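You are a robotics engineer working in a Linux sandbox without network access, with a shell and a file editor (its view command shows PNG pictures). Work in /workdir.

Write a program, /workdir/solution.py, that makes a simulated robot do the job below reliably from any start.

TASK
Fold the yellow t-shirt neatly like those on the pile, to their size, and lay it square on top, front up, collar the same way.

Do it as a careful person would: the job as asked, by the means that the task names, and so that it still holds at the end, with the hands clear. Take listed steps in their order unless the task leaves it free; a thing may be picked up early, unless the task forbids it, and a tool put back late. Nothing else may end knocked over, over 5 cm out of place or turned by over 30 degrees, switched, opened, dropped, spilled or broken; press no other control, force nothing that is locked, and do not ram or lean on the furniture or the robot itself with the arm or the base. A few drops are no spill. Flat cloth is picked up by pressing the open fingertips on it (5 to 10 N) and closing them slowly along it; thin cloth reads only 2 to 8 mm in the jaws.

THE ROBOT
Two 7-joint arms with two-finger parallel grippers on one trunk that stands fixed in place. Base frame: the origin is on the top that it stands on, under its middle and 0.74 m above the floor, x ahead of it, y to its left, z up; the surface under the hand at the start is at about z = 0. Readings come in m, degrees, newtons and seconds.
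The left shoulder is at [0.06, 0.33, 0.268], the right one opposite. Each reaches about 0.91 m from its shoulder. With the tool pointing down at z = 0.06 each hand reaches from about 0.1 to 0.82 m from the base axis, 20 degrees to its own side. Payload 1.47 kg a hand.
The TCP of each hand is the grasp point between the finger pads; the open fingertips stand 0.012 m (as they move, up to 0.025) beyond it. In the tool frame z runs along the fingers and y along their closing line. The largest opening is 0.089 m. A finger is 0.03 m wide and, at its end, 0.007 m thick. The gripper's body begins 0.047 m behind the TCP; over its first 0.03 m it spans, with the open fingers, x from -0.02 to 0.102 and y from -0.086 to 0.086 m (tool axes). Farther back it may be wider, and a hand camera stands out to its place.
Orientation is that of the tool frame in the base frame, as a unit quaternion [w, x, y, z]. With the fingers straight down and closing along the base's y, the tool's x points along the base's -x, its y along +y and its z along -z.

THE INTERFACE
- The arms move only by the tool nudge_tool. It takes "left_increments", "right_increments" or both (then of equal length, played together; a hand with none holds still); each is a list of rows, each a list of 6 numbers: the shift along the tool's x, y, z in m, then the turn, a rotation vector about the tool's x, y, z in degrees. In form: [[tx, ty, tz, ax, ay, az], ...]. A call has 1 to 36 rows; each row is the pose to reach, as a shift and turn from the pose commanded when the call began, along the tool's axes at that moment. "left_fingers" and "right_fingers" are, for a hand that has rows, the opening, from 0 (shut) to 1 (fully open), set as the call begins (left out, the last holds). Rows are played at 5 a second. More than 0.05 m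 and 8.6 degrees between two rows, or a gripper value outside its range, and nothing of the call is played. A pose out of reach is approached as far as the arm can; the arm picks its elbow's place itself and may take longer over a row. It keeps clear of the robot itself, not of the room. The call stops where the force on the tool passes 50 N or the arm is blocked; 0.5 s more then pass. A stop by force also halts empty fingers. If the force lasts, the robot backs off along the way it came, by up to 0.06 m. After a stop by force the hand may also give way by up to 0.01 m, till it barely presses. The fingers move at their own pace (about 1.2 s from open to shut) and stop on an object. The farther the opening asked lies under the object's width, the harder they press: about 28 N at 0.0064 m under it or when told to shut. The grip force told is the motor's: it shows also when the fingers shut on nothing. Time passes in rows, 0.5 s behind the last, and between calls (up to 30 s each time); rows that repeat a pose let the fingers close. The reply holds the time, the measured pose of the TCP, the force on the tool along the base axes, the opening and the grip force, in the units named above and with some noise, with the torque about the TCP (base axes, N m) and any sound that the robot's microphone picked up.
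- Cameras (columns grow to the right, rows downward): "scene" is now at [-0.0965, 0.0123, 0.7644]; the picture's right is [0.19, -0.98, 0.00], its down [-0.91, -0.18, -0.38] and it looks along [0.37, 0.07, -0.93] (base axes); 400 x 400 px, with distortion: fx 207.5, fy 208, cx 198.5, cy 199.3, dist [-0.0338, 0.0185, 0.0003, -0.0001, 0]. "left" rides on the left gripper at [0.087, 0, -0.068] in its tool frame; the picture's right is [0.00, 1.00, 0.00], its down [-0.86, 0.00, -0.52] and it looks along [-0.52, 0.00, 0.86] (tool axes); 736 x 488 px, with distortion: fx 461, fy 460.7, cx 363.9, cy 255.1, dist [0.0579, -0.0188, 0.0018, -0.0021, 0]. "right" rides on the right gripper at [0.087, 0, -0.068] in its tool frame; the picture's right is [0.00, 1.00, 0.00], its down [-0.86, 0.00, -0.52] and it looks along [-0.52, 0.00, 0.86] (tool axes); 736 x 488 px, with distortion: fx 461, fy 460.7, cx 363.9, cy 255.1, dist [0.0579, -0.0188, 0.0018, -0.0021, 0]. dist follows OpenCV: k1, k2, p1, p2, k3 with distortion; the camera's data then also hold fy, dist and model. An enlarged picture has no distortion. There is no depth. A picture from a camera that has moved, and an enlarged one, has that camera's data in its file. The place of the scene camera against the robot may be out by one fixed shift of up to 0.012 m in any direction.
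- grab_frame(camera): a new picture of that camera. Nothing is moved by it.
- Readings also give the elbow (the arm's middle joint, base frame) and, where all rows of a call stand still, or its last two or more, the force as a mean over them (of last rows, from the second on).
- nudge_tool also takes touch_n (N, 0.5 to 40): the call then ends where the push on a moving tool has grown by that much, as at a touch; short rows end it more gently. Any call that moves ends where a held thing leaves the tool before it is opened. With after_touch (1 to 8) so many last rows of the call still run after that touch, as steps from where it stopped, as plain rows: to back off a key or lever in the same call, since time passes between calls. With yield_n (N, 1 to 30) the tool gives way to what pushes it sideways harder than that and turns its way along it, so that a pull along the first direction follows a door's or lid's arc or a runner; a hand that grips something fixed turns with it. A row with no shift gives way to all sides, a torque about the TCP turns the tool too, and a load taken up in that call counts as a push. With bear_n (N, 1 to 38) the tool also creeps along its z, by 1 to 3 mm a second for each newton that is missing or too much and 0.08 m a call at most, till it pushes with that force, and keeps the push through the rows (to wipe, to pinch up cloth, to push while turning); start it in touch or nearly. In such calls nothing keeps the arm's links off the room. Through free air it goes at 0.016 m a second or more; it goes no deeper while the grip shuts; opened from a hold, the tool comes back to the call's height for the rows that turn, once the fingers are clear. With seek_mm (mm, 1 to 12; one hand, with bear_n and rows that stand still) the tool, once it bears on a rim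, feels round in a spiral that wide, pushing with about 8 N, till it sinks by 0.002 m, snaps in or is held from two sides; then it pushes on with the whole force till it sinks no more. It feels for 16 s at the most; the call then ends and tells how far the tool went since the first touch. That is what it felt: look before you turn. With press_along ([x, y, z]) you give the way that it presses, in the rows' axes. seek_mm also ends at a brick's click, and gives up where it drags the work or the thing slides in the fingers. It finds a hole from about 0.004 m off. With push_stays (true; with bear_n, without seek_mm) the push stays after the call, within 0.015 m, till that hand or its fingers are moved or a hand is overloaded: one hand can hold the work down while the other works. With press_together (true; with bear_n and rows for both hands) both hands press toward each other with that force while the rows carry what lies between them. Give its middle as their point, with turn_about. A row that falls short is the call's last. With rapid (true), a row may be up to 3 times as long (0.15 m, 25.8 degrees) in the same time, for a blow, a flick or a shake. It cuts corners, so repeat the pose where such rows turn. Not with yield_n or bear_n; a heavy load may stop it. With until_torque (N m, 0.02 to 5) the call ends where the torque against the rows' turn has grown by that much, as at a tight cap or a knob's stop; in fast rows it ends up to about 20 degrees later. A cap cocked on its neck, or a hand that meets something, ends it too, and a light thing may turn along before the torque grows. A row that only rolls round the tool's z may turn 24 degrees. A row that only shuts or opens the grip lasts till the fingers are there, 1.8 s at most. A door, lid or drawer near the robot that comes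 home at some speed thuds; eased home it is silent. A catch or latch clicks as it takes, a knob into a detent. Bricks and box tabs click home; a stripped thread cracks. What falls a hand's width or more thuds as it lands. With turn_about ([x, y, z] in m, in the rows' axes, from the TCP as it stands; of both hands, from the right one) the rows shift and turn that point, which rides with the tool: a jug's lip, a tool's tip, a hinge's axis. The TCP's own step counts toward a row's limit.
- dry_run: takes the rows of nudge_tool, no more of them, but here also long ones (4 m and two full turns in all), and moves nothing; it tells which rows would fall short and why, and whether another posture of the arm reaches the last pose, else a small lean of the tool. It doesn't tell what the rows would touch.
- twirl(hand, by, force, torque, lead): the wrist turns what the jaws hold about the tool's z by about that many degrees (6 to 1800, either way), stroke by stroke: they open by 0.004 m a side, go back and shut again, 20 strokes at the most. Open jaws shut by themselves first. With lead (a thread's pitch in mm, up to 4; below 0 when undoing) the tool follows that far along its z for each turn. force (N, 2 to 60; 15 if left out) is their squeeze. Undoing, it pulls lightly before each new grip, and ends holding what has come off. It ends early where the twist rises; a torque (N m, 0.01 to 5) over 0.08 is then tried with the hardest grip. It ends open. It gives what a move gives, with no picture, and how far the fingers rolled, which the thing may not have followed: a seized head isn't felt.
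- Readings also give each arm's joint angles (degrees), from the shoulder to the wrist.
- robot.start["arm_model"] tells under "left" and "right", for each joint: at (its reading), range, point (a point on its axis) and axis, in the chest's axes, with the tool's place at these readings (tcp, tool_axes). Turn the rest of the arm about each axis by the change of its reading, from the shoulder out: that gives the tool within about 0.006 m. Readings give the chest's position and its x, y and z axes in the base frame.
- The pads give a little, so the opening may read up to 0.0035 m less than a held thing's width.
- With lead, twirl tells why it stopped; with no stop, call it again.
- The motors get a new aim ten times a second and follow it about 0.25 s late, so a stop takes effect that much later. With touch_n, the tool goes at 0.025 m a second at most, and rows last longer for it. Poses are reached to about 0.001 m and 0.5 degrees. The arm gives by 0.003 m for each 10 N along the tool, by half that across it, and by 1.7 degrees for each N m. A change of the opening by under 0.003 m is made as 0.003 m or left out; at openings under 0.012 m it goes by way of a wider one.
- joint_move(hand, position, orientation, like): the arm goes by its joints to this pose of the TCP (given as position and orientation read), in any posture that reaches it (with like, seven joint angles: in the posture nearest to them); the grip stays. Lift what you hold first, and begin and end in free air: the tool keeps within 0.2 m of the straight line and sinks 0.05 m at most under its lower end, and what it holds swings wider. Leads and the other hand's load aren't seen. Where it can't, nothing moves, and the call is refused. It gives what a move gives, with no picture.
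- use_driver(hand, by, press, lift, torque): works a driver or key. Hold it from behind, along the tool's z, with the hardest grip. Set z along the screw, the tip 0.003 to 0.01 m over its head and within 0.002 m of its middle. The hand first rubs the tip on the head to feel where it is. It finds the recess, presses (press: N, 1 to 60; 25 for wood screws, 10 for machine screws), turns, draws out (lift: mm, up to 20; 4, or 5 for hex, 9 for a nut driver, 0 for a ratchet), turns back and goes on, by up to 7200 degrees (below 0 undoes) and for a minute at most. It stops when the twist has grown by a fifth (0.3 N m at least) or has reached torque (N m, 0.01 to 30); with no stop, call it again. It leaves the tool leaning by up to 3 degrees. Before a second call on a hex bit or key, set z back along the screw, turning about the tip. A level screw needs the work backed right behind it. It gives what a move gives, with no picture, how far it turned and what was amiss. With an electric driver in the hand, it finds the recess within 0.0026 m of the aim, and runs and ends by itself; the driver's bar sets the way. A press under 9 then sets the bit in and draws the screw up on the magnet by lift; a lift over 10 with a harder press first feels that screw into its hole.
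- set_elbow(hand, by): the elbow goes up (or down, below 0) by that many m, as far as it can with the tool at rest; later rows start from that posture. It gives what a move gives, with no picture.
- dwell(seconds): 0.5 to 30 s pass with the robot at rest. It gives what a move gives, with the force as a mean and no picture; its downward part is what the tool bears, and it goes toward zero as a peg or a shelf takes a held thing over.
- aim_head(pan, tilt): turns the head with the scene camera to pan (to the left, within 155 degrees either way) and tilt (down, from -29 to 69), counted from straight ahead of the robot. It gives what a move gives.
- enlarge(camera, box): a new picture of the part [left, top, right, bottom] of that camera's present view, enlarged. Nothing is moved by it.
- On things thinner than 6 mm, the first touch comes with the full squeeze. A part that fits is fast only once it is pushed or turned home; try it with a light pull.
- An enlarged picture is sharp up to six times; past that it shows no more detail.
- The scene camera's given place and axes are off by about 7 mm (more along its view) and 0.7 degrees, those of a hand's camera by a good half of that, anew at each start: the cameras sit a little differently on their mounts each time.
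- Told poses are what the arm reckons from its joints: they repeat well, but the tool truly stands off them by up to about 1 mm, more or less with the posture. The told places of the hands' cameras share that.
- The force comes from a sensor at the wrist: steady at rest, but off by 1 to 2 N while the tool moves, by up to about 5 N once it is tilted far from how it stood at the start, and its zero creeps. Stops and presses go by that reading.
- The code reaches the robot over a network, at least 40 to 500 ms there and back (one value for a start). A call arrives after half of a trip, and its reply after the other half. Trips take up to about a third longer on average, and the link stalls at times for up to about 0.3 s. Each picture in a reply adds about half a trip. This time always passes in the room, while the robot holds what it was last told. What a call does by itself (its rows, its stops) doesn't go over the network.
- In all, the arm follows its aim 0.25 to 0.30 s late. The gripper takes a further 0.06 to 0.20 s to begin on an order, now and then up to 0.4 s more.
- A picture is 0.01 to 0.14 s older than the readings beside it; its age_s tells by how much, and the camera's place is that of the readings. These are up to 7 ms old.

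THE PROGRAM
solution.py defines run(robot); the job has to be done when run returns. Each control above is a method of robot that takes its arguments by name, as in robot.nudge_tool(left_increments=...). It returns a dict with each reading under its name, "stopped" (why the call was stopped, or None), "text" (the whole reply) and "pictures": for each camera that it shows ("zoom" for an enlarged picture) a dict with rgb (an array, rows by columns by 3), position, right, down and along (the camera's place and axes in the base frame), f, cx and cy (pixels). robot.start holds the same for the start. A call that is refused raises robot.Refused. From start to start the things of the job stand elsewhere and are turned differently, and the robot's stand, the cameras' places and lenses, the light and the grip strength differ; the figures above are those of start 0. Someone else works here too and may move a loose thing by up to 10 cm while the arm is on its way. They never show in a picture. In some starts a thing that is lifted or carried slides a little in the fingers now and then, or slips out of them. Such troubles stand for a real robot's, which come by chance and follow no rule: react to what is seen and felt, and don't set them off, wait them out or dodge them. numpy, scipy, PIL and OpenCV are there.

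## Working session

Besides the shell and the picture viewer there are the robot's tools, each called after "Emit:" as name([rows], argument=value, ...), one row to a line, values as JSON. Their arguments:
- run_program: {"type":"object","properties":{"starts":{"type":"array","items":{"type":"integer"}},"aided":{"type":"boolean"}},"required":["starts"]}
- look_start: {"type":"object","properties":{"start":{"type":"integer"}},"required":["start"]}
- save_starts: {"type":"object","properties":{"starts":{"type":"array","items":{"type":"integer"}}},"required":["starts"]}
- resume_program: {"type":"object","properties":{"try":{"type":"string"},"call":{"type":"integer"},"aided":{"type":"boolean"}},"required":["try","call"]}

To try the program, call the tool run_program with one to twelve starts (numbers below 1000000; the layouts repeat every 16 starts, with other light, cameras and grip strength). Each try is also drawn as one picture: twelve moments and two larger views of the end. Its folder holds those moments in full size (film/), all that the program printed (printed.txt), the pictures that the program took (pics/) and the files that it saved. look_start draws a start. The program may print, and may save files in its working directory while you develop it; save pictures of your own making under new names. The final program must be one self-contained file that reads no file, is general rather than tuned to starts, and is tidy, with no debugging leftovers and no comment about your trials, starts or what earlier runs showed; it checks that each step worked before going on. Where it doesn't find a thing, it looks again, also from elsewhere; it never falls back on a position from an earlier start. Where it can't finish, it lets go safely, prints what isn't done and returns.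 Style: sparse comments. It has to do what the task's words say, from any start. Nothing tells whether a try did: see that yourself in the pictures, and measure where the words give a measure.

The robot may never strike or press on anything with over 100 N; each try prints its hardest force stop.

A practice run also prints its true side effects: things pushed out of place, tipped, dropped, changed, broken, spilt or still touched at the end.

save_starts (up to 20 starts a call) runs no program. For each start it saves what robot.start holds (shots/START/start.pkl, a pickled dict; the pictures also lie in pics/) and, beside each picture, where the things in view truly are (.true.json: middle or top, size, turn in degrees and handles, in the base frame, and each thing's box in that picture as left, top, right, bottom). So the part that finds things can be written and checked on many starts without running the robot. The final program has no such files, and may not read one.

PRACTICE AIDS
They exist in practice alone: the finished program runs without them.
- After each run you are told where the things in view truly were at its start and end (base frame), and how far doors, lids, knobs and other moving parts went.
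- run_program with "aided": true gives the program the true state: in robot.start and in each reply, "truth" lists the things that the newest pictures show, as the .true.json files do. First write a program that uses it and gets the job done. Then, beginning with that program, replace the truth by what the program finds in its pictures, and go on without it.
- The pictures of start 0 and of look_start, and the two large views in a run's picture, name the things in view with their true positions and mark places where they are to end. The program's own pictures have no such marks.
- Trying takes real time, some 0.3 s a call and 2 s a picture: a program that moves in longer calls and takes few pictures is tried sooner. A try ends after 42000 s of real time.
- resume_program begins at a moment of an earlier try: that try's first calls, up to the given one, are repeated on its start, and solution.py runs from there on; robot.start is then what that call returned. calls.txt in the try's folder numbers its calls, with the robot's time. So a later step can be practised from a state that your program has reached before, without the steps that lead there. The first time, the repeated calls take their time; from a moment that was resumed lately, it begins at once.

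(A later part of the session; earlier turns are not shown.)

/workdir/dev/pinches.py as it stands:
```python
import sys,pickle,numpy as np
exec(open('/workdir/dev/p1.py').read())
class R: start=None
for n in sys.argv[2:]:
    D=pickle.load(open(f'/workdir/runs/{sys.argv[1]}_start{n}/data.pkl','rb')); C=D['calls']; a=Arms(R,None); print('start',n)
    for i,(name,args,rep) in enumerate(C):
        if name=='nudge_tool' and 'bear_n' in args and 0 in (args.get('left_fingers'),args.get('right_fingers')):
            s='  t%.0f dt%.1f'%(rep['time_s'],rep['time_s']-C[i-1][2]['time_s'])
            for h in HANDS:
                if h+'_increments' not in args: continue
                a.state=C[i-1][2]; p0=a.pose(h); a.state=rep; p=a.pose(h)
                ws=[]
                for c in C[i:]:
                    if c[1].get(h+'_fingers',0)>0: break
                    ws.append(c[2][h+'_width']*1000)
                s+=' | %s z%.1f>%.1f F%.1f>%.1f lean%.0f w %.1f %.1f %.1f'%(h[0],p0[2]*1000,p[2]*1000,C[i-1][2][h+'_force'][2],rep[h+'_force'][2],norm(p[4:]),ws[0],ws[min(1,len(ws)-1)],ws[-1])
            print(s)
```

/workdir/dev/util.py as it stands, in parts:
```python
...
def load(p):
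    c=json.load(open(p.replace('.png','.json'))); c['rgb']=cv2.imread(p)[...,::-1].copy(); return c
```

View /tmp/m.png

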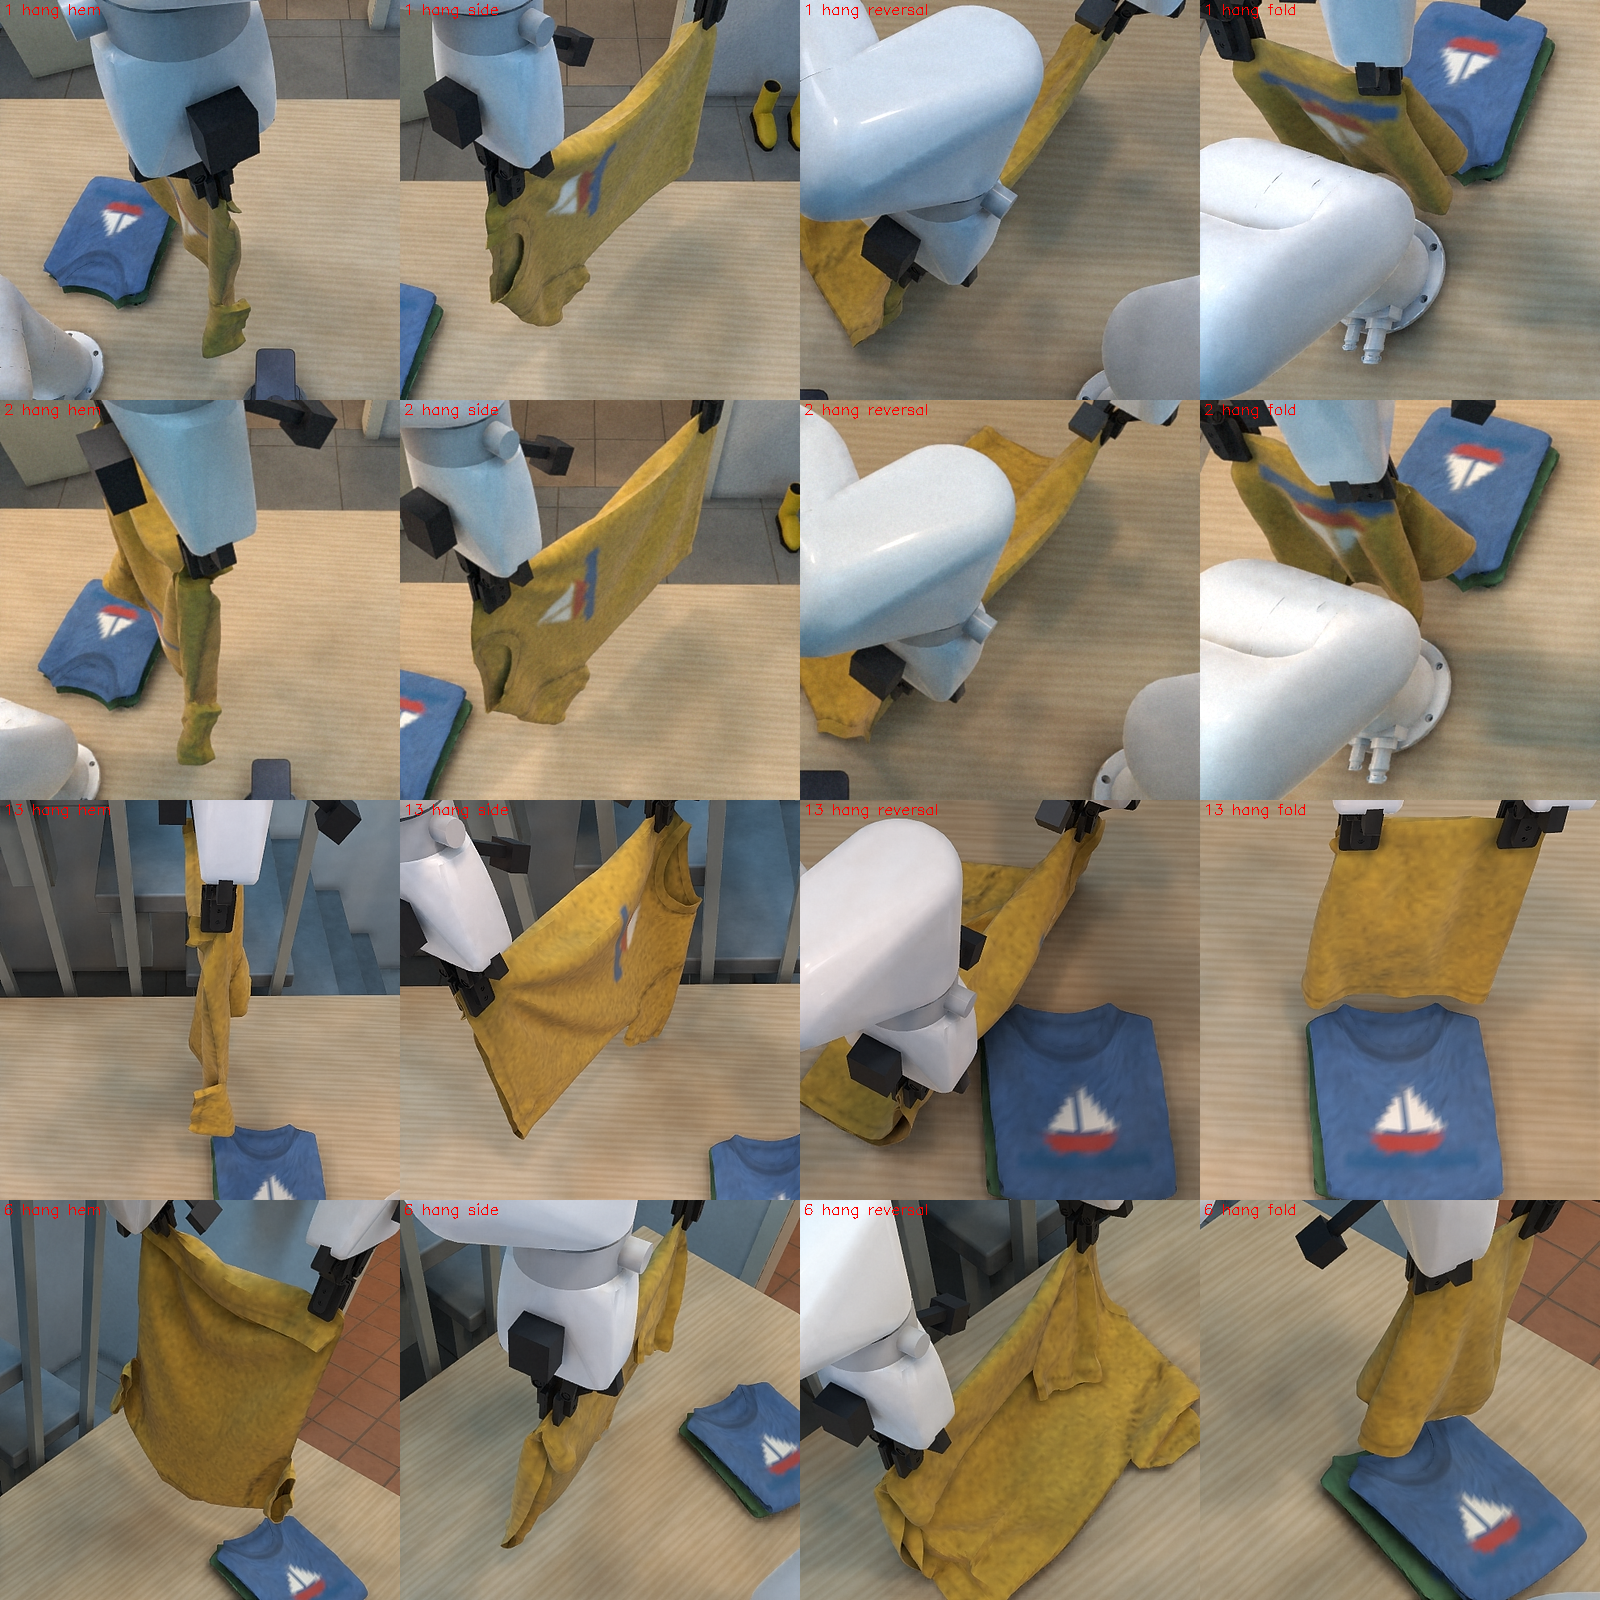

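```bash
cd /workdir; python3 - <<'E'
import pickle
D=pickle.load(open('runs/013_start1/data.pkl','rb'))
for i,(n,a,r) in enumerate(D['calls']):
    if 'touch_n' in a: print(r['stopped']); print(r['time_s']-D['calls'][i-1][2]['time_s'], a['left_increments'])
t=0
for n,a,r in D['calls']:
    print('%s%s:%.1f'%(n[:5],'*' if 'bear_n' in a else '',r['time_s']-t),end=' '); t=r['time_s']
E
echo; python3 dev/pinches.py 013 1 2 13 5; tail -n 30 runs/013_start8/log.txt | cut -c1-250 | head -24
```

```text
stopped in row 4 (left hand): the force on the tool changed by as much as was asked; the commanded pose now lies on the row's line, as far along as the tool got
5.0 [[-0.03540092119038911, -0.00015992747567603993, -0.000776393485173336, -0.0071297752253910215, 0.03988023384761876, 0.09082275307944362], [-0.07080184237232302, -0.00031985494983353263, -0.0015527748213626496, -0.014196334039792601, 0.07977176950412666, 0.18164548345503162], [-0.10620276353734695, -0.00047978242095401383, -0.002329144008577026, -0.021199667446004065, 0.1196745568731103, 0.27246816842298915], [-0.14160368467700593, -0.0006397098875189965, -0.003105501046831657, -0.028139766446719477, 0.15958854585756885, 0.36329078527935266]]
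aim_h:1.1 set_e:1.0 nudge:1.3 joint:2.2 joint:1.9 nudge:4.9 nudge:2.2 nudge:1.2 set_e:1.1 set_e:0.9 nudge:1.4 joint:2.1 joint:1.3 joint:2.5 joint:4.7 joint:2.4 set_e:1.4 nudge:2.6 nudge*:1.2 nudge*:1.2 nudge*:2.4 nudge:5.9 nudge:5.0 nudge:4.3 nudge:2.2 set_e:1.0 nudge:1.2 joint:2.3 joint:2.3 joint:7.1 joint:5.0 nudge:1.9 nudge*:1.2 nudge*:1.2 nudge*:2.4 nudge:4.0 nudge:1.2 set_e:0.9 nudge:1.6 set_e:1.2 set_e:1.2 nudge:2.6 nudge:1.2 set_e:1.4 set_e:1.4 nudge:3.4 set_e:1.1 nudge:1.8 nudge:1.4 set_e:0.9 nudge:2.6 nudge:2.4 set_e:0.9 nudge:2.0 nudge:3.5 set_e:0.9 nudge:1.2 joint:1.5 joint:4.6 joint:2.3 nudge:1.8 nudge*:1.2 nudge*:1.2 nudge*:5.6 nudge*:0.8 nudge*:0.8 nudge:2.3 nudge:3.2 nudge:1.2 nudge:3.7 nudge:3.6 nudge:1.2 nudge:1.5 nudge:2.0 joint:1.6 joint:2.5 joint:3.9 joint:6.1 set_e:1.1 nudge:1.8 nudge*:1.2 nudge*:2.4 nudge*:2.2 nudge:3.5 set_e:1.1 nudge:2.0 set_e:0.9 nudge:1.2 set_e:1.1 nudge:1.2 nudge:1.2 set_e:1.3 nudge:5.6 nudge:1.4 nudge:1.4 nudge:1.1 joint:1.7 nudge:3.2 nudge:1.4 
start 1
  t41 dt2.4 | l z5.9>5.6 F4.7>7.4 lean0 w 4.4 4.1 4.1 | r z2.9>2.8 F7.0>4.7 lean0 w 4.4 4.1 4.1
  t84 dt2.4 | l z2.2>3.6 F6.8>4.4 lean0 w 4.1 4.1 4.1 | r z2.1>3.0 F6.3>5.6 lean1 w 3.6 3.6 3.6
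  t141 dt5.6 | l z1.9>2.9 F8.2>6.2 lean0 w 4.4 4.4 4.4 | r z3.9>4.4 F4.2>6.0 lean0 w 4.4 4.4 4.4
  t142 dt0.8 | l z2.9>2.9 F6.2>6.1 lean0 w 4.4 4.4 4.4 | r z4.4>4.4 F6.0>5.8 lean0 w 4.4 4.4 4.4
  t143 dt0.8 | l z2.9>2.9 F6.1>6.1 lean0 w 4.4 4.4 4.4 | r z4.4>4.4 F5.8>5.8 lean0 w 4.4 4.4 4.4
  t184 dt2.2 | l z2.3>5.0 F7.1>8.1 lean0 w 6.5 6.5 6.5 | r z2.1>4.7 F10.5>7.4 lean0 w 7.1 6.8 6.5
start 2
  t43 dt2.4 | l z5.6>5.2 F6.0>6.1 lean0 w 4.5 4.5 4.5 | r z3.0>2.9 F5.2>5.9 lean0 w 3.9 3.6 3.6
  t80 dt1.6 | l z1.9>2.7 F5.7>6.5 lean0 w 3.6 3.6 3.6 | r z2.3>3.2 F4.8>5.8 lean0 w 3.6 3.6 3.6
  t134 dt5.6 | l z1.7>2.4 F8.3>7.8 lean0 w 5.6 5.6 5.3 | r z2.4>3.2 F5.9>7.7 lean0 w 4.8 4.8 4.8
  t135 dt0.8 | l z2.4>2.6 F7.8>5.4 lean0 w 5.6 5.6 5.3 | r z3.2>3.3 F7.7>5.4 lean0 w 4.8 4.8 4.8
  t136 dt0.8 | l z2.6>2.6 F5.4>5.5 lean0 w 5.6 5.3 5.3 | r z3.3>3.3 F5.4>5.4 lean0 w 4.8 4.8 4.8
  t179 dt2.4 | l z1.5>5.8 F7.6>7.7 lean0 w 6.7 6.4 6.4 | r z1.1>5.0 F8.3>9.2 lean1 w 6.7 6.7 6.4
start 13
  t61 dt5.9 | l z7.0>6.9 F4.9>4.8 lean16 w 5.3 5.3 4.3 | r z5.2>4.9 F5.6>6.9 lean1 w 4.0 4.0 4.0
  t62 dt1.2 | l z6.9>6.9 F4.8>7.2 lean16 w 5.3 5.3 4.3 | r z4.9>5.0 F6.9>5.6 lean1 w 4.0 4.0 4.0
  t63 dt1.1 | l z6.9>6.9 F7.2>7.4 lean16 w 5.3 5.3 4.3 | r z5.0>5.0 F5.6>5.7 lean1 w 4.0 4.0 4.0
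  t119 dt6.0 | l z2.2>2.9 F6.7>6.4 lean0 w 3.7 3.7 3.7 | r z2.7>4.0 F7.2>5.8 lean0 w 6.8 6.8 2.8
  t120 dt1.1 | l z2.9>2.9 F6.4>6.5 lean0 w 3.7 3.7 3.7 | r z4.0>4.0 F5.8>5.9 lean0 w 6.8 6.8 2.8
  t121 dt1.1 | l z2.9>2.9 F6.5>6.4 lean0 w 3.7 3.7 3.7 | r z4.0>4.0 F5.9>5.9 lean0 w 6.8 2.8 2.8
  t166 dt3.2 | l z1.1>3.1 F5.9>5.3 lean0 w 4.3 4.0 4.0 | r z1.1>3.2 F5.9>6.1 lean0 w 4.7 4.3 4.3
  t226 dt2.7 | l z1.4>5.0 F6.0>7.6 lean0 w 6.5 6.5 5.9 | r z0.6>4.8 F9.3>8.3 lean1 w 7.1 7.1 6.8
start 5
  t43 dt2.4 | l z5.8>5.6 F5.5>6.4 lean0 w 4.6 4.6 4.6 | r z3.0>3.2 F5.7>6.1 lean0 w 4.9 4.6 4.6
  t83 dt3.0 | l z1.5>3.6 F4.1>5.4 lean0 w 3.4 3.4 3.4 | r z0.6>2.4 F6.4>6.0 lean0 w 4.9 4.6 4.6
  t135 dt5.6 | l z3.0>3.2 F6.6>5.7 lean0 w 3.4 3.4 3.4 | r z2.3>2.5 F6.6>6.0 lean0 w 4.2 4.2 4.2
  t136 dt0.8 | l z3.2>3.2 F5.7>5.7 lean0 w 3.4 3.4 3.4 | r z2.5>2.4 F6.0>6.0 lean0 w 4.2 4.2 4.2
  t137 dt0.8 | l z3.2>3.2 F5.7>5.9 lean0 w 3.4 3.4 3.4 | r z2.4>2.5 F6.0>6.0 lean0 w 4.2 4.2 4.2
  t184 dt5.7 | l z3.3>5.0 F7.8>8.1 lean1 w 6.1 4.9 4.9 | r z2.5>4.6 F9.0>7.7 lean1 w 6.8 6.1 5.3
    reply = _call(self, name, **args)
  File "solution.py", line 194, in call
    reply = getattr(self.robot, name)(**args)
           ~~~~~~~~~~~~^^
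Refused: row 1 steps farther than a row can; nothing moved

#94 {'left_fingers': 0.56, 'right_fingers': 0.56} rows=1 t=186.1 real=4665 
   l 0.328 0.082 0.279 h-76 l(-1,-1) F[16.6, 20.5, -1.3] w0.0504 g0 q[38, -21, 2, 126, 2, 76, -35] sw0.00 ex0.01
   r 0.346 -0.054 0.279 h98 l(-2,1) F[-16.4, -20.3, 1.8] w0.0504 g0 q[-111, 16, 157, 120, -4, 76, -50] sw0.03 ex0.07
   FAULTS [0.    0.    0.    0.    0.    0.    0.    0.    0.052]
#95 {} rows=2 t=187.2 real=4706 
   l 0.324 0.083 0.277 h-76 l(-2,-0) F[0.6, 27.9, -3.7] w0.0504 g0 q[38, -22, 2, 126, 2, 76, -35] sw0.01 ex0.01
   r 0.354 -0.060 0.281 h100 l(3,-2) F[-0.1, -28.0, 3.9] w0.0504 g0 q[-103, 18, 153, 121, -12, 75, -46] sw0.05 ex0.07
   SHORT left [-0.005  0.001 -0.002 -2.83   3.961 -0.262] left joints allow a turn about the tool's z of: [130.0, -40.0] | right joints allow a turn about the tool's z of: [90.0, -90.0]
   SHORT right [ 0.008 -0.005  0.002 -2.848 -2.368  1.263] left joints allow a turn about the tool's z of: [130.0, -40.0] | right joints allow a turn about the tool's z of: [90.0, -90.0]
   FAULTS [0.    0.    0.    0.    0.    0.    0.    0.    0.062]
#96 {} rows=5 t=189.0 real=4712 
   l 0.348 0.145 0.303 h-65 l(-12,-9) F[-0.1, -0.1, -0.1] w0.0504 g0 q[32, -21, -8, 121, 10, 86, -40] sw0.02 ex0.02
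   r 0.350 -0.052 0.280 h100 l(3,-7) F[0.0, 0.2, 0.3] w0.0504 g0 q[-102, 14, 154, 117, -12, 79, -45] sw0.03 ex0.08
   SHORT left [-0.    -0.011  0.009 -1.367  0.363  4.158] left joints allow a turn about the tool's z of: [220.0, -230.0]
```

```bash
cd /workdir; grep -n "PLAN\|FAULTS\|SHORT\|^strip\|^fit" runs/013_start8/log.txt | cut -c1-200; grep -n -A60 "PLAN pile" runs/013_start8/log.txt | cut -c1-150 | head -50; for n in 0 1 2 3 4 5 6 7 13 14 15; do echo == $n; grep "PLAN\|FAULTS" runs/013_start$n/log.txt | cut -c1-130; done
```

```text
36:PLAN cuffs cost 0.011 [ 0.32  -0.197  0.    34.953  0.218] {'left': -89, 'right': -89} [ 0.26 -0.32] -170.0 -1.0
67:   SHORT left [ 0.002 -0.    -0.006  0.094 -0.203  0.532] left joints allow a turn about the tool's z of: [150.0, -210.0] | right joints allow a turn about the tool's z of: [100.0, -240.0]
88:PLAN hem cost 0.106 [ 0.441 -0.298  0.     5.905  0.251] {'left': -90, 'right': -90} [ 0.38 -0.06] 90.0 1.0
110:   SHORT left [-0.001  0.002 -0.005 -0.162 -0.471  0.125] left joints allow a turn about the tool's z of: [260.0, -120.0] | right joints allow a turn about the tool's z of: [200.0, -150.0]
131:fit [ 0.393 -0.454] 271.7044636089105
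132:PLAN side cost 0.229 [ 0.477 -0.238  0.     1.704  0.336] {'left': -89, 'right': 89} [ 0.5  -0.42] -10.0 1.0
133:PLAN side cost 0.243 [ 0.297 -0.245  0.     1.704  0.341] {'left': -90, 'right': 90} [ 0.36 -0.44] 170.0 -1.0
161:   SHORT left [-0.001 -0.001 -0.005 -0.015 -0.056  0.163] left joints allow a turn about the tool's z of: [130.0, -230.0] | right joints allow a turn about the tool's z of: [280.0, -60.0]
195:strip [ 0.439 -0.486] -100.43638828240437 width 0.17800000000000005 length 0.2993470354860209
196:PLAN pile cost 0.293 [ 0.485 -0.264  0.    79.564  0.134] {'left': -89, 'right': 90} [0.412 0.074] 328.6438545662829 1.0
200:   FAULTS [0.    0.    0.    0.    0.    0.    0.012 0.    0.   ]
204:   FAULTS [0.    0.    0.    0.    0.    0.    0.012 0.    0.004]
208:   FAULTS [0.    0.    0.    0.    0.    0.    0.012 0.01  0.059]
212:   SHORT left [ 0.002  0.     0.007  2.169  1.37  -5.658] left hand out of reach, approached as far as the arm can: row 9 (row 9: the arm would meet the other arm; short by 0.006 m and 6.0 degrees
225:   FAULTS [0.    0.    0.    0.    0.    0.    0.012 0.    0.061]
229:   SHORT left [ 0.013  0.009 -0.003  3.396 -3.386 -3.286] left joints allow a turn about the tool's z of: [150.0, -250.0] | right joints allow a turn about the tool's z of: [220.0, -180.0]
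230:   SHORT right [ 0.001  0.002 -0.002  2.068  1.406  3.137] left joints allow a turn about the tool's z of: [150.0, -250.0] | right joints allow a turn about the tool's z of: [220.0, -180.0]
234:   FAULTS [0.    0.    0.    0.    0.    0.    0.    0.    0.052]
274:   FAULTS [0.    0.    0.    0.    0.    0.    0.    0.    0.052]
278:   SHORT left [-0.005  0.001 -0.002 -2.83   3.961 -0.262] left joints allow a turn about the tool's z of: [130.0, -40.0] | right joints allow a turn about the tool's z of: [90.0, -90.0]
279:   SHORT right [ 0.008 -0.005  0.002 -2.848 -2.368  1.263] left joints allow a turn about the tool's z of: [130.0, -40.0] | right joints allow a turn about the tool's z of: [90.0, -90.0]
280:   FAULTS [0.    0.    0.    0.    0.    0.    0.    0.    0.062]
284:   SHORT left [-0.    -0.011  0.009 -1.367  0.363  4.158] left joints allow a turn about the tool's z of: [220.0, -230.0]
196:PLAN pile cost 0.293 [ 0.485 -0.264  0.    79.564  0.134] {'left': -89, 'right': 90} [0.412 0.074] 328.6438545662829 1.0
197-#84 joint_move right t=157.3 real=3822 
198-   l 0.399 0.300 0.330 h-95 l(-0,0) F[0.0, -0.4, -0.4] w0.0248 g0 q[15, -26, -7, 121, -3, 85, -86] sw0.02 ex-0.02
199-   r 0.550 -0.277 0.126 h168 l(2,4) F[0.2, -0.2, 0.3] w0.0252 g0 q[-26, 9, 31, 121, -2, 48, -161] sw0.02 ex0.15
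200-   FAULTS [0.    0.    0.    0.    0.    0.    0.012 0.    0.   ]
201-#85 {} rows=2 t=159.3 real=3828 
202-   l 0.402 0.221 0.301 h-83 l(-0,-1) F[-0.1, 0.1, -0.4] w0.0248 g0 q[16, -23, 0, 123, 1, 79, -66] sw0.00 ex-0.01
203-   r 0.550 -0.277 0.126 h168 l(2,4) F[0.2, -0.2, 0.2] w0.0252 g0 q[-26, 9, 31, 121, -2, 48, -161] sw0.02 ex0.15
204-   FAULTS [0.    0.    0.    0.    0.    0.    0.012 0.    0.004]
205-#86 {} rows=17 t=164.2 real=3841 
206-   l 0.420 -0.252 0.125 h-3 l(10,-43) F[0.0, -0.7, 0.3] w0.0248 g0 q[23, 32, 38, 114, 19, -1, 27] sw0.06 ex0.22
207-   r 0.550 -0.277 0.126 h168 l(2,4) F[0.1, -0.1, 0.3] w0.0252 g0 q[-26, 9, 31, 121, -2, 48, -161] sw0.02 ex0.15
208-   FAULTS [0.    0.    0.    0.    0.    0.    0.012 0.01  0.059]
209-#87 {'left_fingers': 0.62, 'right_fingers': 0.62} rows=9 t=166.7 real=3864 
210-   l 0.421 -0.252 0.023 h-8 l(-4,-6) F[0.3, 1.5, 1.1] w0.0548 g0 q[51, 52, 6, 70, 1, 54, 46] sw0.01 ex0.22
211-   r 0.550 -0.278 0.015 h167 l(-7,1) F[0.8, -1.1, -0.7] w0.0552 g0 q[-18, 28, 25, 114, -13, 47, -152] sw0.05 ex0.24
212-   SHORT left [ 0.002  0.     0.007  2.169  1.37  -5.658] left hand out of reach, approached as far as the arm can: row 9 (row 9: the arm would me
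213-#88 {'bear_n': 8} rows=3 t=167.9 real=3900 
214-   l 0.418 -0.253 0.015 h-9 l(-4,-6) F[0.1, 0.0, -0.3] w0.0548 g0 q[51, 53, 6, 70, 1, 54, 46] sw0.01 ex0.22
215-   r 0.548 -0.277 0.006 h166 l(-7,1) F[0.5, 0.1, 1.2] w0.0552 g0 q[-17, 28, 24, 115, -14, 45, -151] sw0.05 ex0.24
216-#89 {'bear_n': 8} rows=3 t=169.7 real=3961 
217-   l 0.419 -0.255 0.007 h-8 l(-4,-6) F[0.3, 0.7, 3.5] w0.0548 g0 q[52, 54, 6, 70, 1, 53, 46] sw0.01 ex0.22
218-   r 0.549 -0.276 0.001 h167 l(-7,1) F[-0.3, -0.3, 4.5] w0.0556 g2 q[-18, 29, 24, 115, -14, 44, -151] sw0.05 ex0.24
219-#90 {'bear_n': 8} rows=3 t=171.0 real=4006 
220-   l 0.419 -0.256 0.006 h-8 l(-3,-7) F[-1.6, 2.8, 5.8] w0.0548 g0 q[52, 53, 6, 70, 1, 51, 46] sw0.01 ex0.22
221-   r 0.549 -0.276 0.000 h167 l(-6,1) F[-0.5, -1.3, 8.2] w0.0565 g3 q[-18, 29, 24, 116, -14, 44, -151] sw0.05 ex0.24
222-#91 {'bear_n': 8, 'left_fingers': 0.0, 'right_fingers': 0.0} rows=1 t=176.6 real=4258 
223-   l 0.420 -0.257 0.009 h-8 l(-3,-7) F[0.6, 1.9, 7.4] w0.0071 g17 q[52, 53, 6, 70, 1, 52, 47] sw0.01 ex0.22
224-   r 0.551 -0.277 0.004 h167 l(-6,1) F[0.3, -1.4, 9.0] w0.0067 g14 q[-18, 29, 24, 116, -14, 44, -151] sw0.05 ex0.24
225-   FAULTS [0.    0.    0.    0.    0.    0.    0.012 0.    0.061]
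226-#92 {} rows=24 t=183.0 real=4509 
227-   l 0.330 0.082 0.279 h-76 l(-1,-1) F[16.1, 22.2, -1.4] w0.0067 g17 q[38, -22, 2, 126, 2, 75, -35] sw0.00 ex0.01
228-   r 0.347 -0.054 0.280 h98 l(-2,1) F[-16.1, -21.8, 0.6] w0.0063 g13 q[-84, 22, 135, 119, -14, 77, -41] sw0.09 ex0.10
229-   SHORT left [ 0.013  0.009 -0.003  3.396 -3.386 -3.286] left joints allow a turn about the tool's z of: [150.0, -250.0] | right joints allow a t
230-   SHORT right [ 0.001  0.002 -0.002  2.068  1.406  3.137] left joints allow a turn about the tool's z of: [150.0, -250.0] | right joints allow a 
231-#93 set_elbow right t=184.3 real=4568 
232-   l 0.330 0.082 0.279 h-76 l(-1,-1) F[16.4, 21.6, -1.1] w0.0067 g17 q[38, -21, 2, 126, 2, 76, -35] sw0.00 ex0.01
233-   r 0.347 -0.054 0.278 h98 l(-2,1) F[-16.3, -21.9, 0.5] w0.0063 g13 q[-111, 16, 157, 120, -4, 75, -50] sw0.04 ex0.07
234-   FAULTS [0.    0.    0.    0.    0.    0.    0.    0.    0.052]
235-Traceback (most recent call last):
236-  File "solution.py", line 1001, in run
237-    job(w, n)
238-    ~~~^^^^^^
239-  File "solution.py", line 987, in job
240-    w.lift(plan.line[:2], PILE_TOP + 0.24, lines[0])
241-    ~~~~~~^^^^^^^^^^^^^^^^^^^^^^^^^^^^^^^^^^^^^^^^^^
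242-  File "solution.py", line 804, in lift
243-    self.carry([joined(now[:2] + 0.5 * way, 0.5 * high, *now[3:]), joined(toward, high, *now[3:]),
244-    ~~~~~~~~~~^^^^^^^^^^^^^^^^^^^^^^^^^^^^^^^^^^^^^^^^^^^^^^^^^^^^^^^^^^^^^^^^^^^^^^^^^^^^^^^^^^^^
245-                joined(line[:2], high, *line[3:])], step=0.035)
== 0
PLAN cuffs cost 0.223 [ 0.248  0.181  0.    51.18   0.215] {'left': -89, 'right': -90} [ 0.64 -0.16] 0.0 1.0
PLAN hem cost 0.038 [ 0.483 -0.176  0.     4.058  0.217] {'left': 89, 'right': 90} [0.32 0.16] 140.0 -1.0
   FAULTS [0.    0.    0.    0.008 0.    0.    0.    0.    0.   ]
   FAULTS [0.    0.    0.    0.007 0.    0.    0.    0.    0.   ]
PLAN side cost 0.346 [ 0.505  0.119  0.    45.895  0.327] {'left': -90, 'right': 90} [0.48 0.1 ] 60.0 1.0
PLAN side cost 0.342 [ 0.39  -0.02   0.    45.895  0.308] {'left': -90, 'right': 90} [ 0.4  -0.06] -120.0 -1.0
PLAN pile cost 0.345 [  0.404   0.005   0.    -29.399   0.13 ] {'left': 89, 'right': -90} [ 0.125 -0.163] 181.6495982651255 -1.0
== 1
PLAN cuffs cost 0.030 [ 0.295  0.047  0.    60.298  0.215] {'left': -90, 'right': -89} [ 0.24 -0.24] -160.0 -1.0
PLAN hem cost 0.065 [ 0.417 -0.191  0.    18.526  0.241] {'left': 90, 'right': 89} [ 0.44 -0.26] -60.0 1.0
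PLAN side cost 0.390 [ 0.286 -0.156  0.    30.437  0.342] {'left': -90, 'right': 90} [ 0.32 -0.14] -120.0 -1.0
PLAN side cost 0.381 [ 0.443 -0.068  0.    30.437  0.349] {'left': -90, 'right': 90} [ 0.42 -0.06] 50.0 1.0
PLAN pile cost 0.396 [  0.378  -0.111   0.    -38.776   0.13 ] {'left': 90, 'right': -90} [0.376 0.264] 346.87885676834253 1.0
   FAULTS [0.    0.    0.    0.    0.    0.005 0.    0.    0.   ]
== 2
PLAN cuffs cost 0.017 [ 0.39   0.01   0.    18.947  0.217] {'left': 90, 'right': 90} [ 0.3  -0.28] -180.0 -1.0
PLAN hem cost 0.041 [ 0.483 -0.296  0.    -2.776  0.234] {'left': 0, 'right': 0} [ 0.46 -0.28] -60.0 1.0
PLAN side cost 0.376 [ 0.296 -0.167  0.    28.967  0.367] {'left': -89, 'right': 89} [ 0.32 -0.16] -120.0 -1.0
PLAN side cost 0.368 [ 0.453 -0.079  0.    28.967  0.359] {'left': -89, 'right': 89} [ 0.42 -0.02] 50.0 1.0
PLAN pile cost 0.382 [  0.377  -0.062   0.    -37.043   0.13 ] {'left': 90, 'right': -90} [0.386 0.268] 344.82168173920076 1.0
== 3
PLAN cuffs cost 0.009 [ 0.306 -0.115  0.    33.064  0.219] {'left': -90, 'right': -90} [ 0.26 -0.32] -170.0 -1.0
PLAN hem cost 0.051 [ 0.454 -0.299  0.    10.114  0.243] {'left': 0, 'right': 0} [ 0.46 -0.28] -70.0 1.0
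PLAN side cost 0.195 [ 0.32  -0.133  0.    19.179  0.358] {'left': -89, 'right': 90} [ 0.32 -0.16] -120.0 -1.0
PLAN side cost 0.191 [ 0.489 -0.071  0.    19.179  0.36 ] {'left': -90, 'right': 89} [0.4 0. ] 60.0 1.0
PLAN pile cost 0.163 [  0.365  -0.053   0.    -27.877   0.13 ] {'left': 89, 'right': -90} [0.442 0.286] 22.303892676022343 1.0
== 4
PLAN cuffs cost 0.028 [ 0.259 -0.005  0.    50.34   0.22 ] {'left': -90, 'right': -90} [ 0.24 -0.24] -160.0 -1.0
PLAN hem cost 0.063 [ 0.414 -0.189  0.    19.259  0.247] {'left': -89, 'right': 90} [ 0.44 -0.24] -60.0 1.0
PLAN side cost 0.320 [ 0.29  -0.134  0.    27.043  0.343] {'left': -90, 'right': 89} [ 0.32 -0.14] -120.0 -1.0
PLAN side cost 0.310 [ 0.448 -0.048  0.    27.043  0.336] {'left': -90, 'right': 90} [ 0.42 -0.06] 50.0 1.0
PLAN pile cost 0.316 [  0.395  -0.114   0.    -36.487   0.13 ] {'left': 90, 'right': -90} [0.397 0.321] 4.149962288282779 1.0
== 5
PLAN cuffs cost 0.021 [ 0.368  0.066  0.    33.992  0.214] {'left': 89, 'right': 89} [ 0.28 -0.28] -180.0 -1.0
PLAN hem cost 0.043 [ 0.457 -0.298  0.    -2.03   0.216] {'left': 0, 'right': 0} [ 0.44 -0.28] -70.0 1.0
PLAN side cost 0.314 [ 0.305 -0.151  0.    20.616  0.375] {'left': -89, 'right': 90} [ 0.3 -0.2] -130.0 -1.0
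PLAN side cost 0.305 [ 0.475 -0.091  0.    20.616  0.371] {'left': -90, 'right': 90} [ 0.42 -0.02] 50.0 1.0
PLAN pile cost 0.298 [  0.36   -0.07    0.    -36.105   0.133] {'left': 90, 'right': -90} [0.404 0.412] 30.163855207857353 1.0
== 6
PLAN cuffs cost 0.108 [ 0.298 -0.163  0.    95.005  0.217] {'left': -90, 'right': -90} [0.6 0. ] 40.0 1.0
PLAN hem cost 0.026 [ 0.453 -0.119  0.    36.744  0.25 ] {'left': -89, 'right': 90} [0.3  0.12] 130.0 -1.0
PLAN side cost 0.094 [ 0.484  0.036  0.    35.746  0.33 ] {'left': -89, 'right': -89} [0.48 0.04] 60.0 1.0
PLAN side cost 0.094 [ 0.339 -0.07   0.    35.746  0.322] {'left': -89, 'right': -90} [ 0.36 -0.12] -120.0 -1.0
PLAN pile cost 0.127 [  0.377  -0.053   0.    -31.645   0.13 ] {'left': 90, 'right': -89} [ 0.33  -0.461] 213.3027613108966 -1.0
== 7
   FAULTS [0.    0.    0.    0.    0.    0.    0.001 0.037 0.   ]
PLAN cuffs cost 0.052 [ 0.196 -0.106  0.    78.635  0.217] {'left': -90, 'right': -89} [0.56 0.06] 40.0 1.0
PLAN hem cost 0.065 [ 0.446 -0.056  0.    42.751  0.224] {'left': 0, 'right': 0} [0.3  0.18] 120.0 -1.0
PLAN side cost 0.177 [ 0.467  0.077  0.    19.216  0.357] {'left': -90, 'right': -90} [0.48 0.06] 60.0 1.0
PLAN side cost 0.189 [ 0.305 -0.006  0.    19.216  0.324] {'left': -90, 'right': -90} [ 0.4 -0.1] -120.0 -1.0
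PLAN pile cost 0.212 [  0.467  -0.01    0.    -30.161   0.13 ] {'left': -89, 'right': -90} [ 0.339 -0.411] 244.0407244264546 -1.0
== 13
PLAN cuffs cost 0.234 [ 0.203  0.145  0.    55.77   0.216] {'left': -90, 'right': -89} [ 0.64 -0.16] 0.0 1.0
PLAN hem cost 0.035 [ 0.432 -0.156  0.    -3.642  0.226] {'left': 0, 'right': 0} [0.44 0.4 ] 90.0 -1.0
PLAN side cost 0.237 [0.533 0.232 0.    0.553 0.352] {'left': -90, 'right': 90} [0.48 0.1 ] 60.0 1.0
PLAN side cost 0.285 [0.353 0.231 0.    0.553 0.372] {'left': -90, 'right': 90} [ 0.4  -0.08] -140.0 -1.0
PLAN pile cost 0.235 [  0.459   0.036   0.    -31.581   0.13 ] {'left': 89, 'right': -89} [ 0.17  -0.158] 180.2431264131929 -1.0
== 14
PLAN cuffs cost 0.009 [ 0.302 -0.144  0.    40.535  0.22 ] {'left': -90, 'right': -89} [ 0.26 -0.32] -170.0 -1.0
PLAN hem cost 0.058 [ 0.456 -0.3    0.     7.605  0.236] {'left': 0, 'right': 0} [ 0.46 -0.4 ] -70.0 1.0
PLAN side cost 0.150 [ 0.321 -0.262  0.    21.234  0.366] {'left': -89, 'right': 90} [ 0.34 -0.28] -160.0 -1.0
PLAN side cost 0.136 [ 0.49  -0.199  0.    21.234  0.359] {'left': -90, 'right': 90} [ 0.48 -0.2 ] 30.0 1.0
PLAN pile cost 0.119 [  0.418  -0.224   0.    -59.134   0.13 ] {'left': 90, 'right': -89} [0.365 0.118] 20.05003092693599 1.0
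== 15
PLAN cuffs cost 0.191 [ 0.282  0.253  0.    37.72   0.216] {'left': 89, 'right': 89} [0.62 0.36] -10.0 1.0
PLAN hem cost 0.058 [ 0.48   0.37   0.    -0.595  0.224] {'left': 90, 'right': 89} [0.42 0.44] 100.0 -1.0
PLAN side cost 0.184 [0.517 0.3   0.    2.227 0.321] {'left': -89, 'right': 90} [0.5  0.22] 60.0 1.0
PLAN side cost 0.217 [0.337 0.296 0.    2.227 0.28 ] {'left': 90, 'right': 90} [0.4  0.38] -160.0 -1.0
PLAN pile cost 0.135 [  0.474   0.18    0.    -29.09    0.13 ] {'left': 90, 'right': -90} [ 0.17  -0.076] 196.32633391714768 -1.0
```

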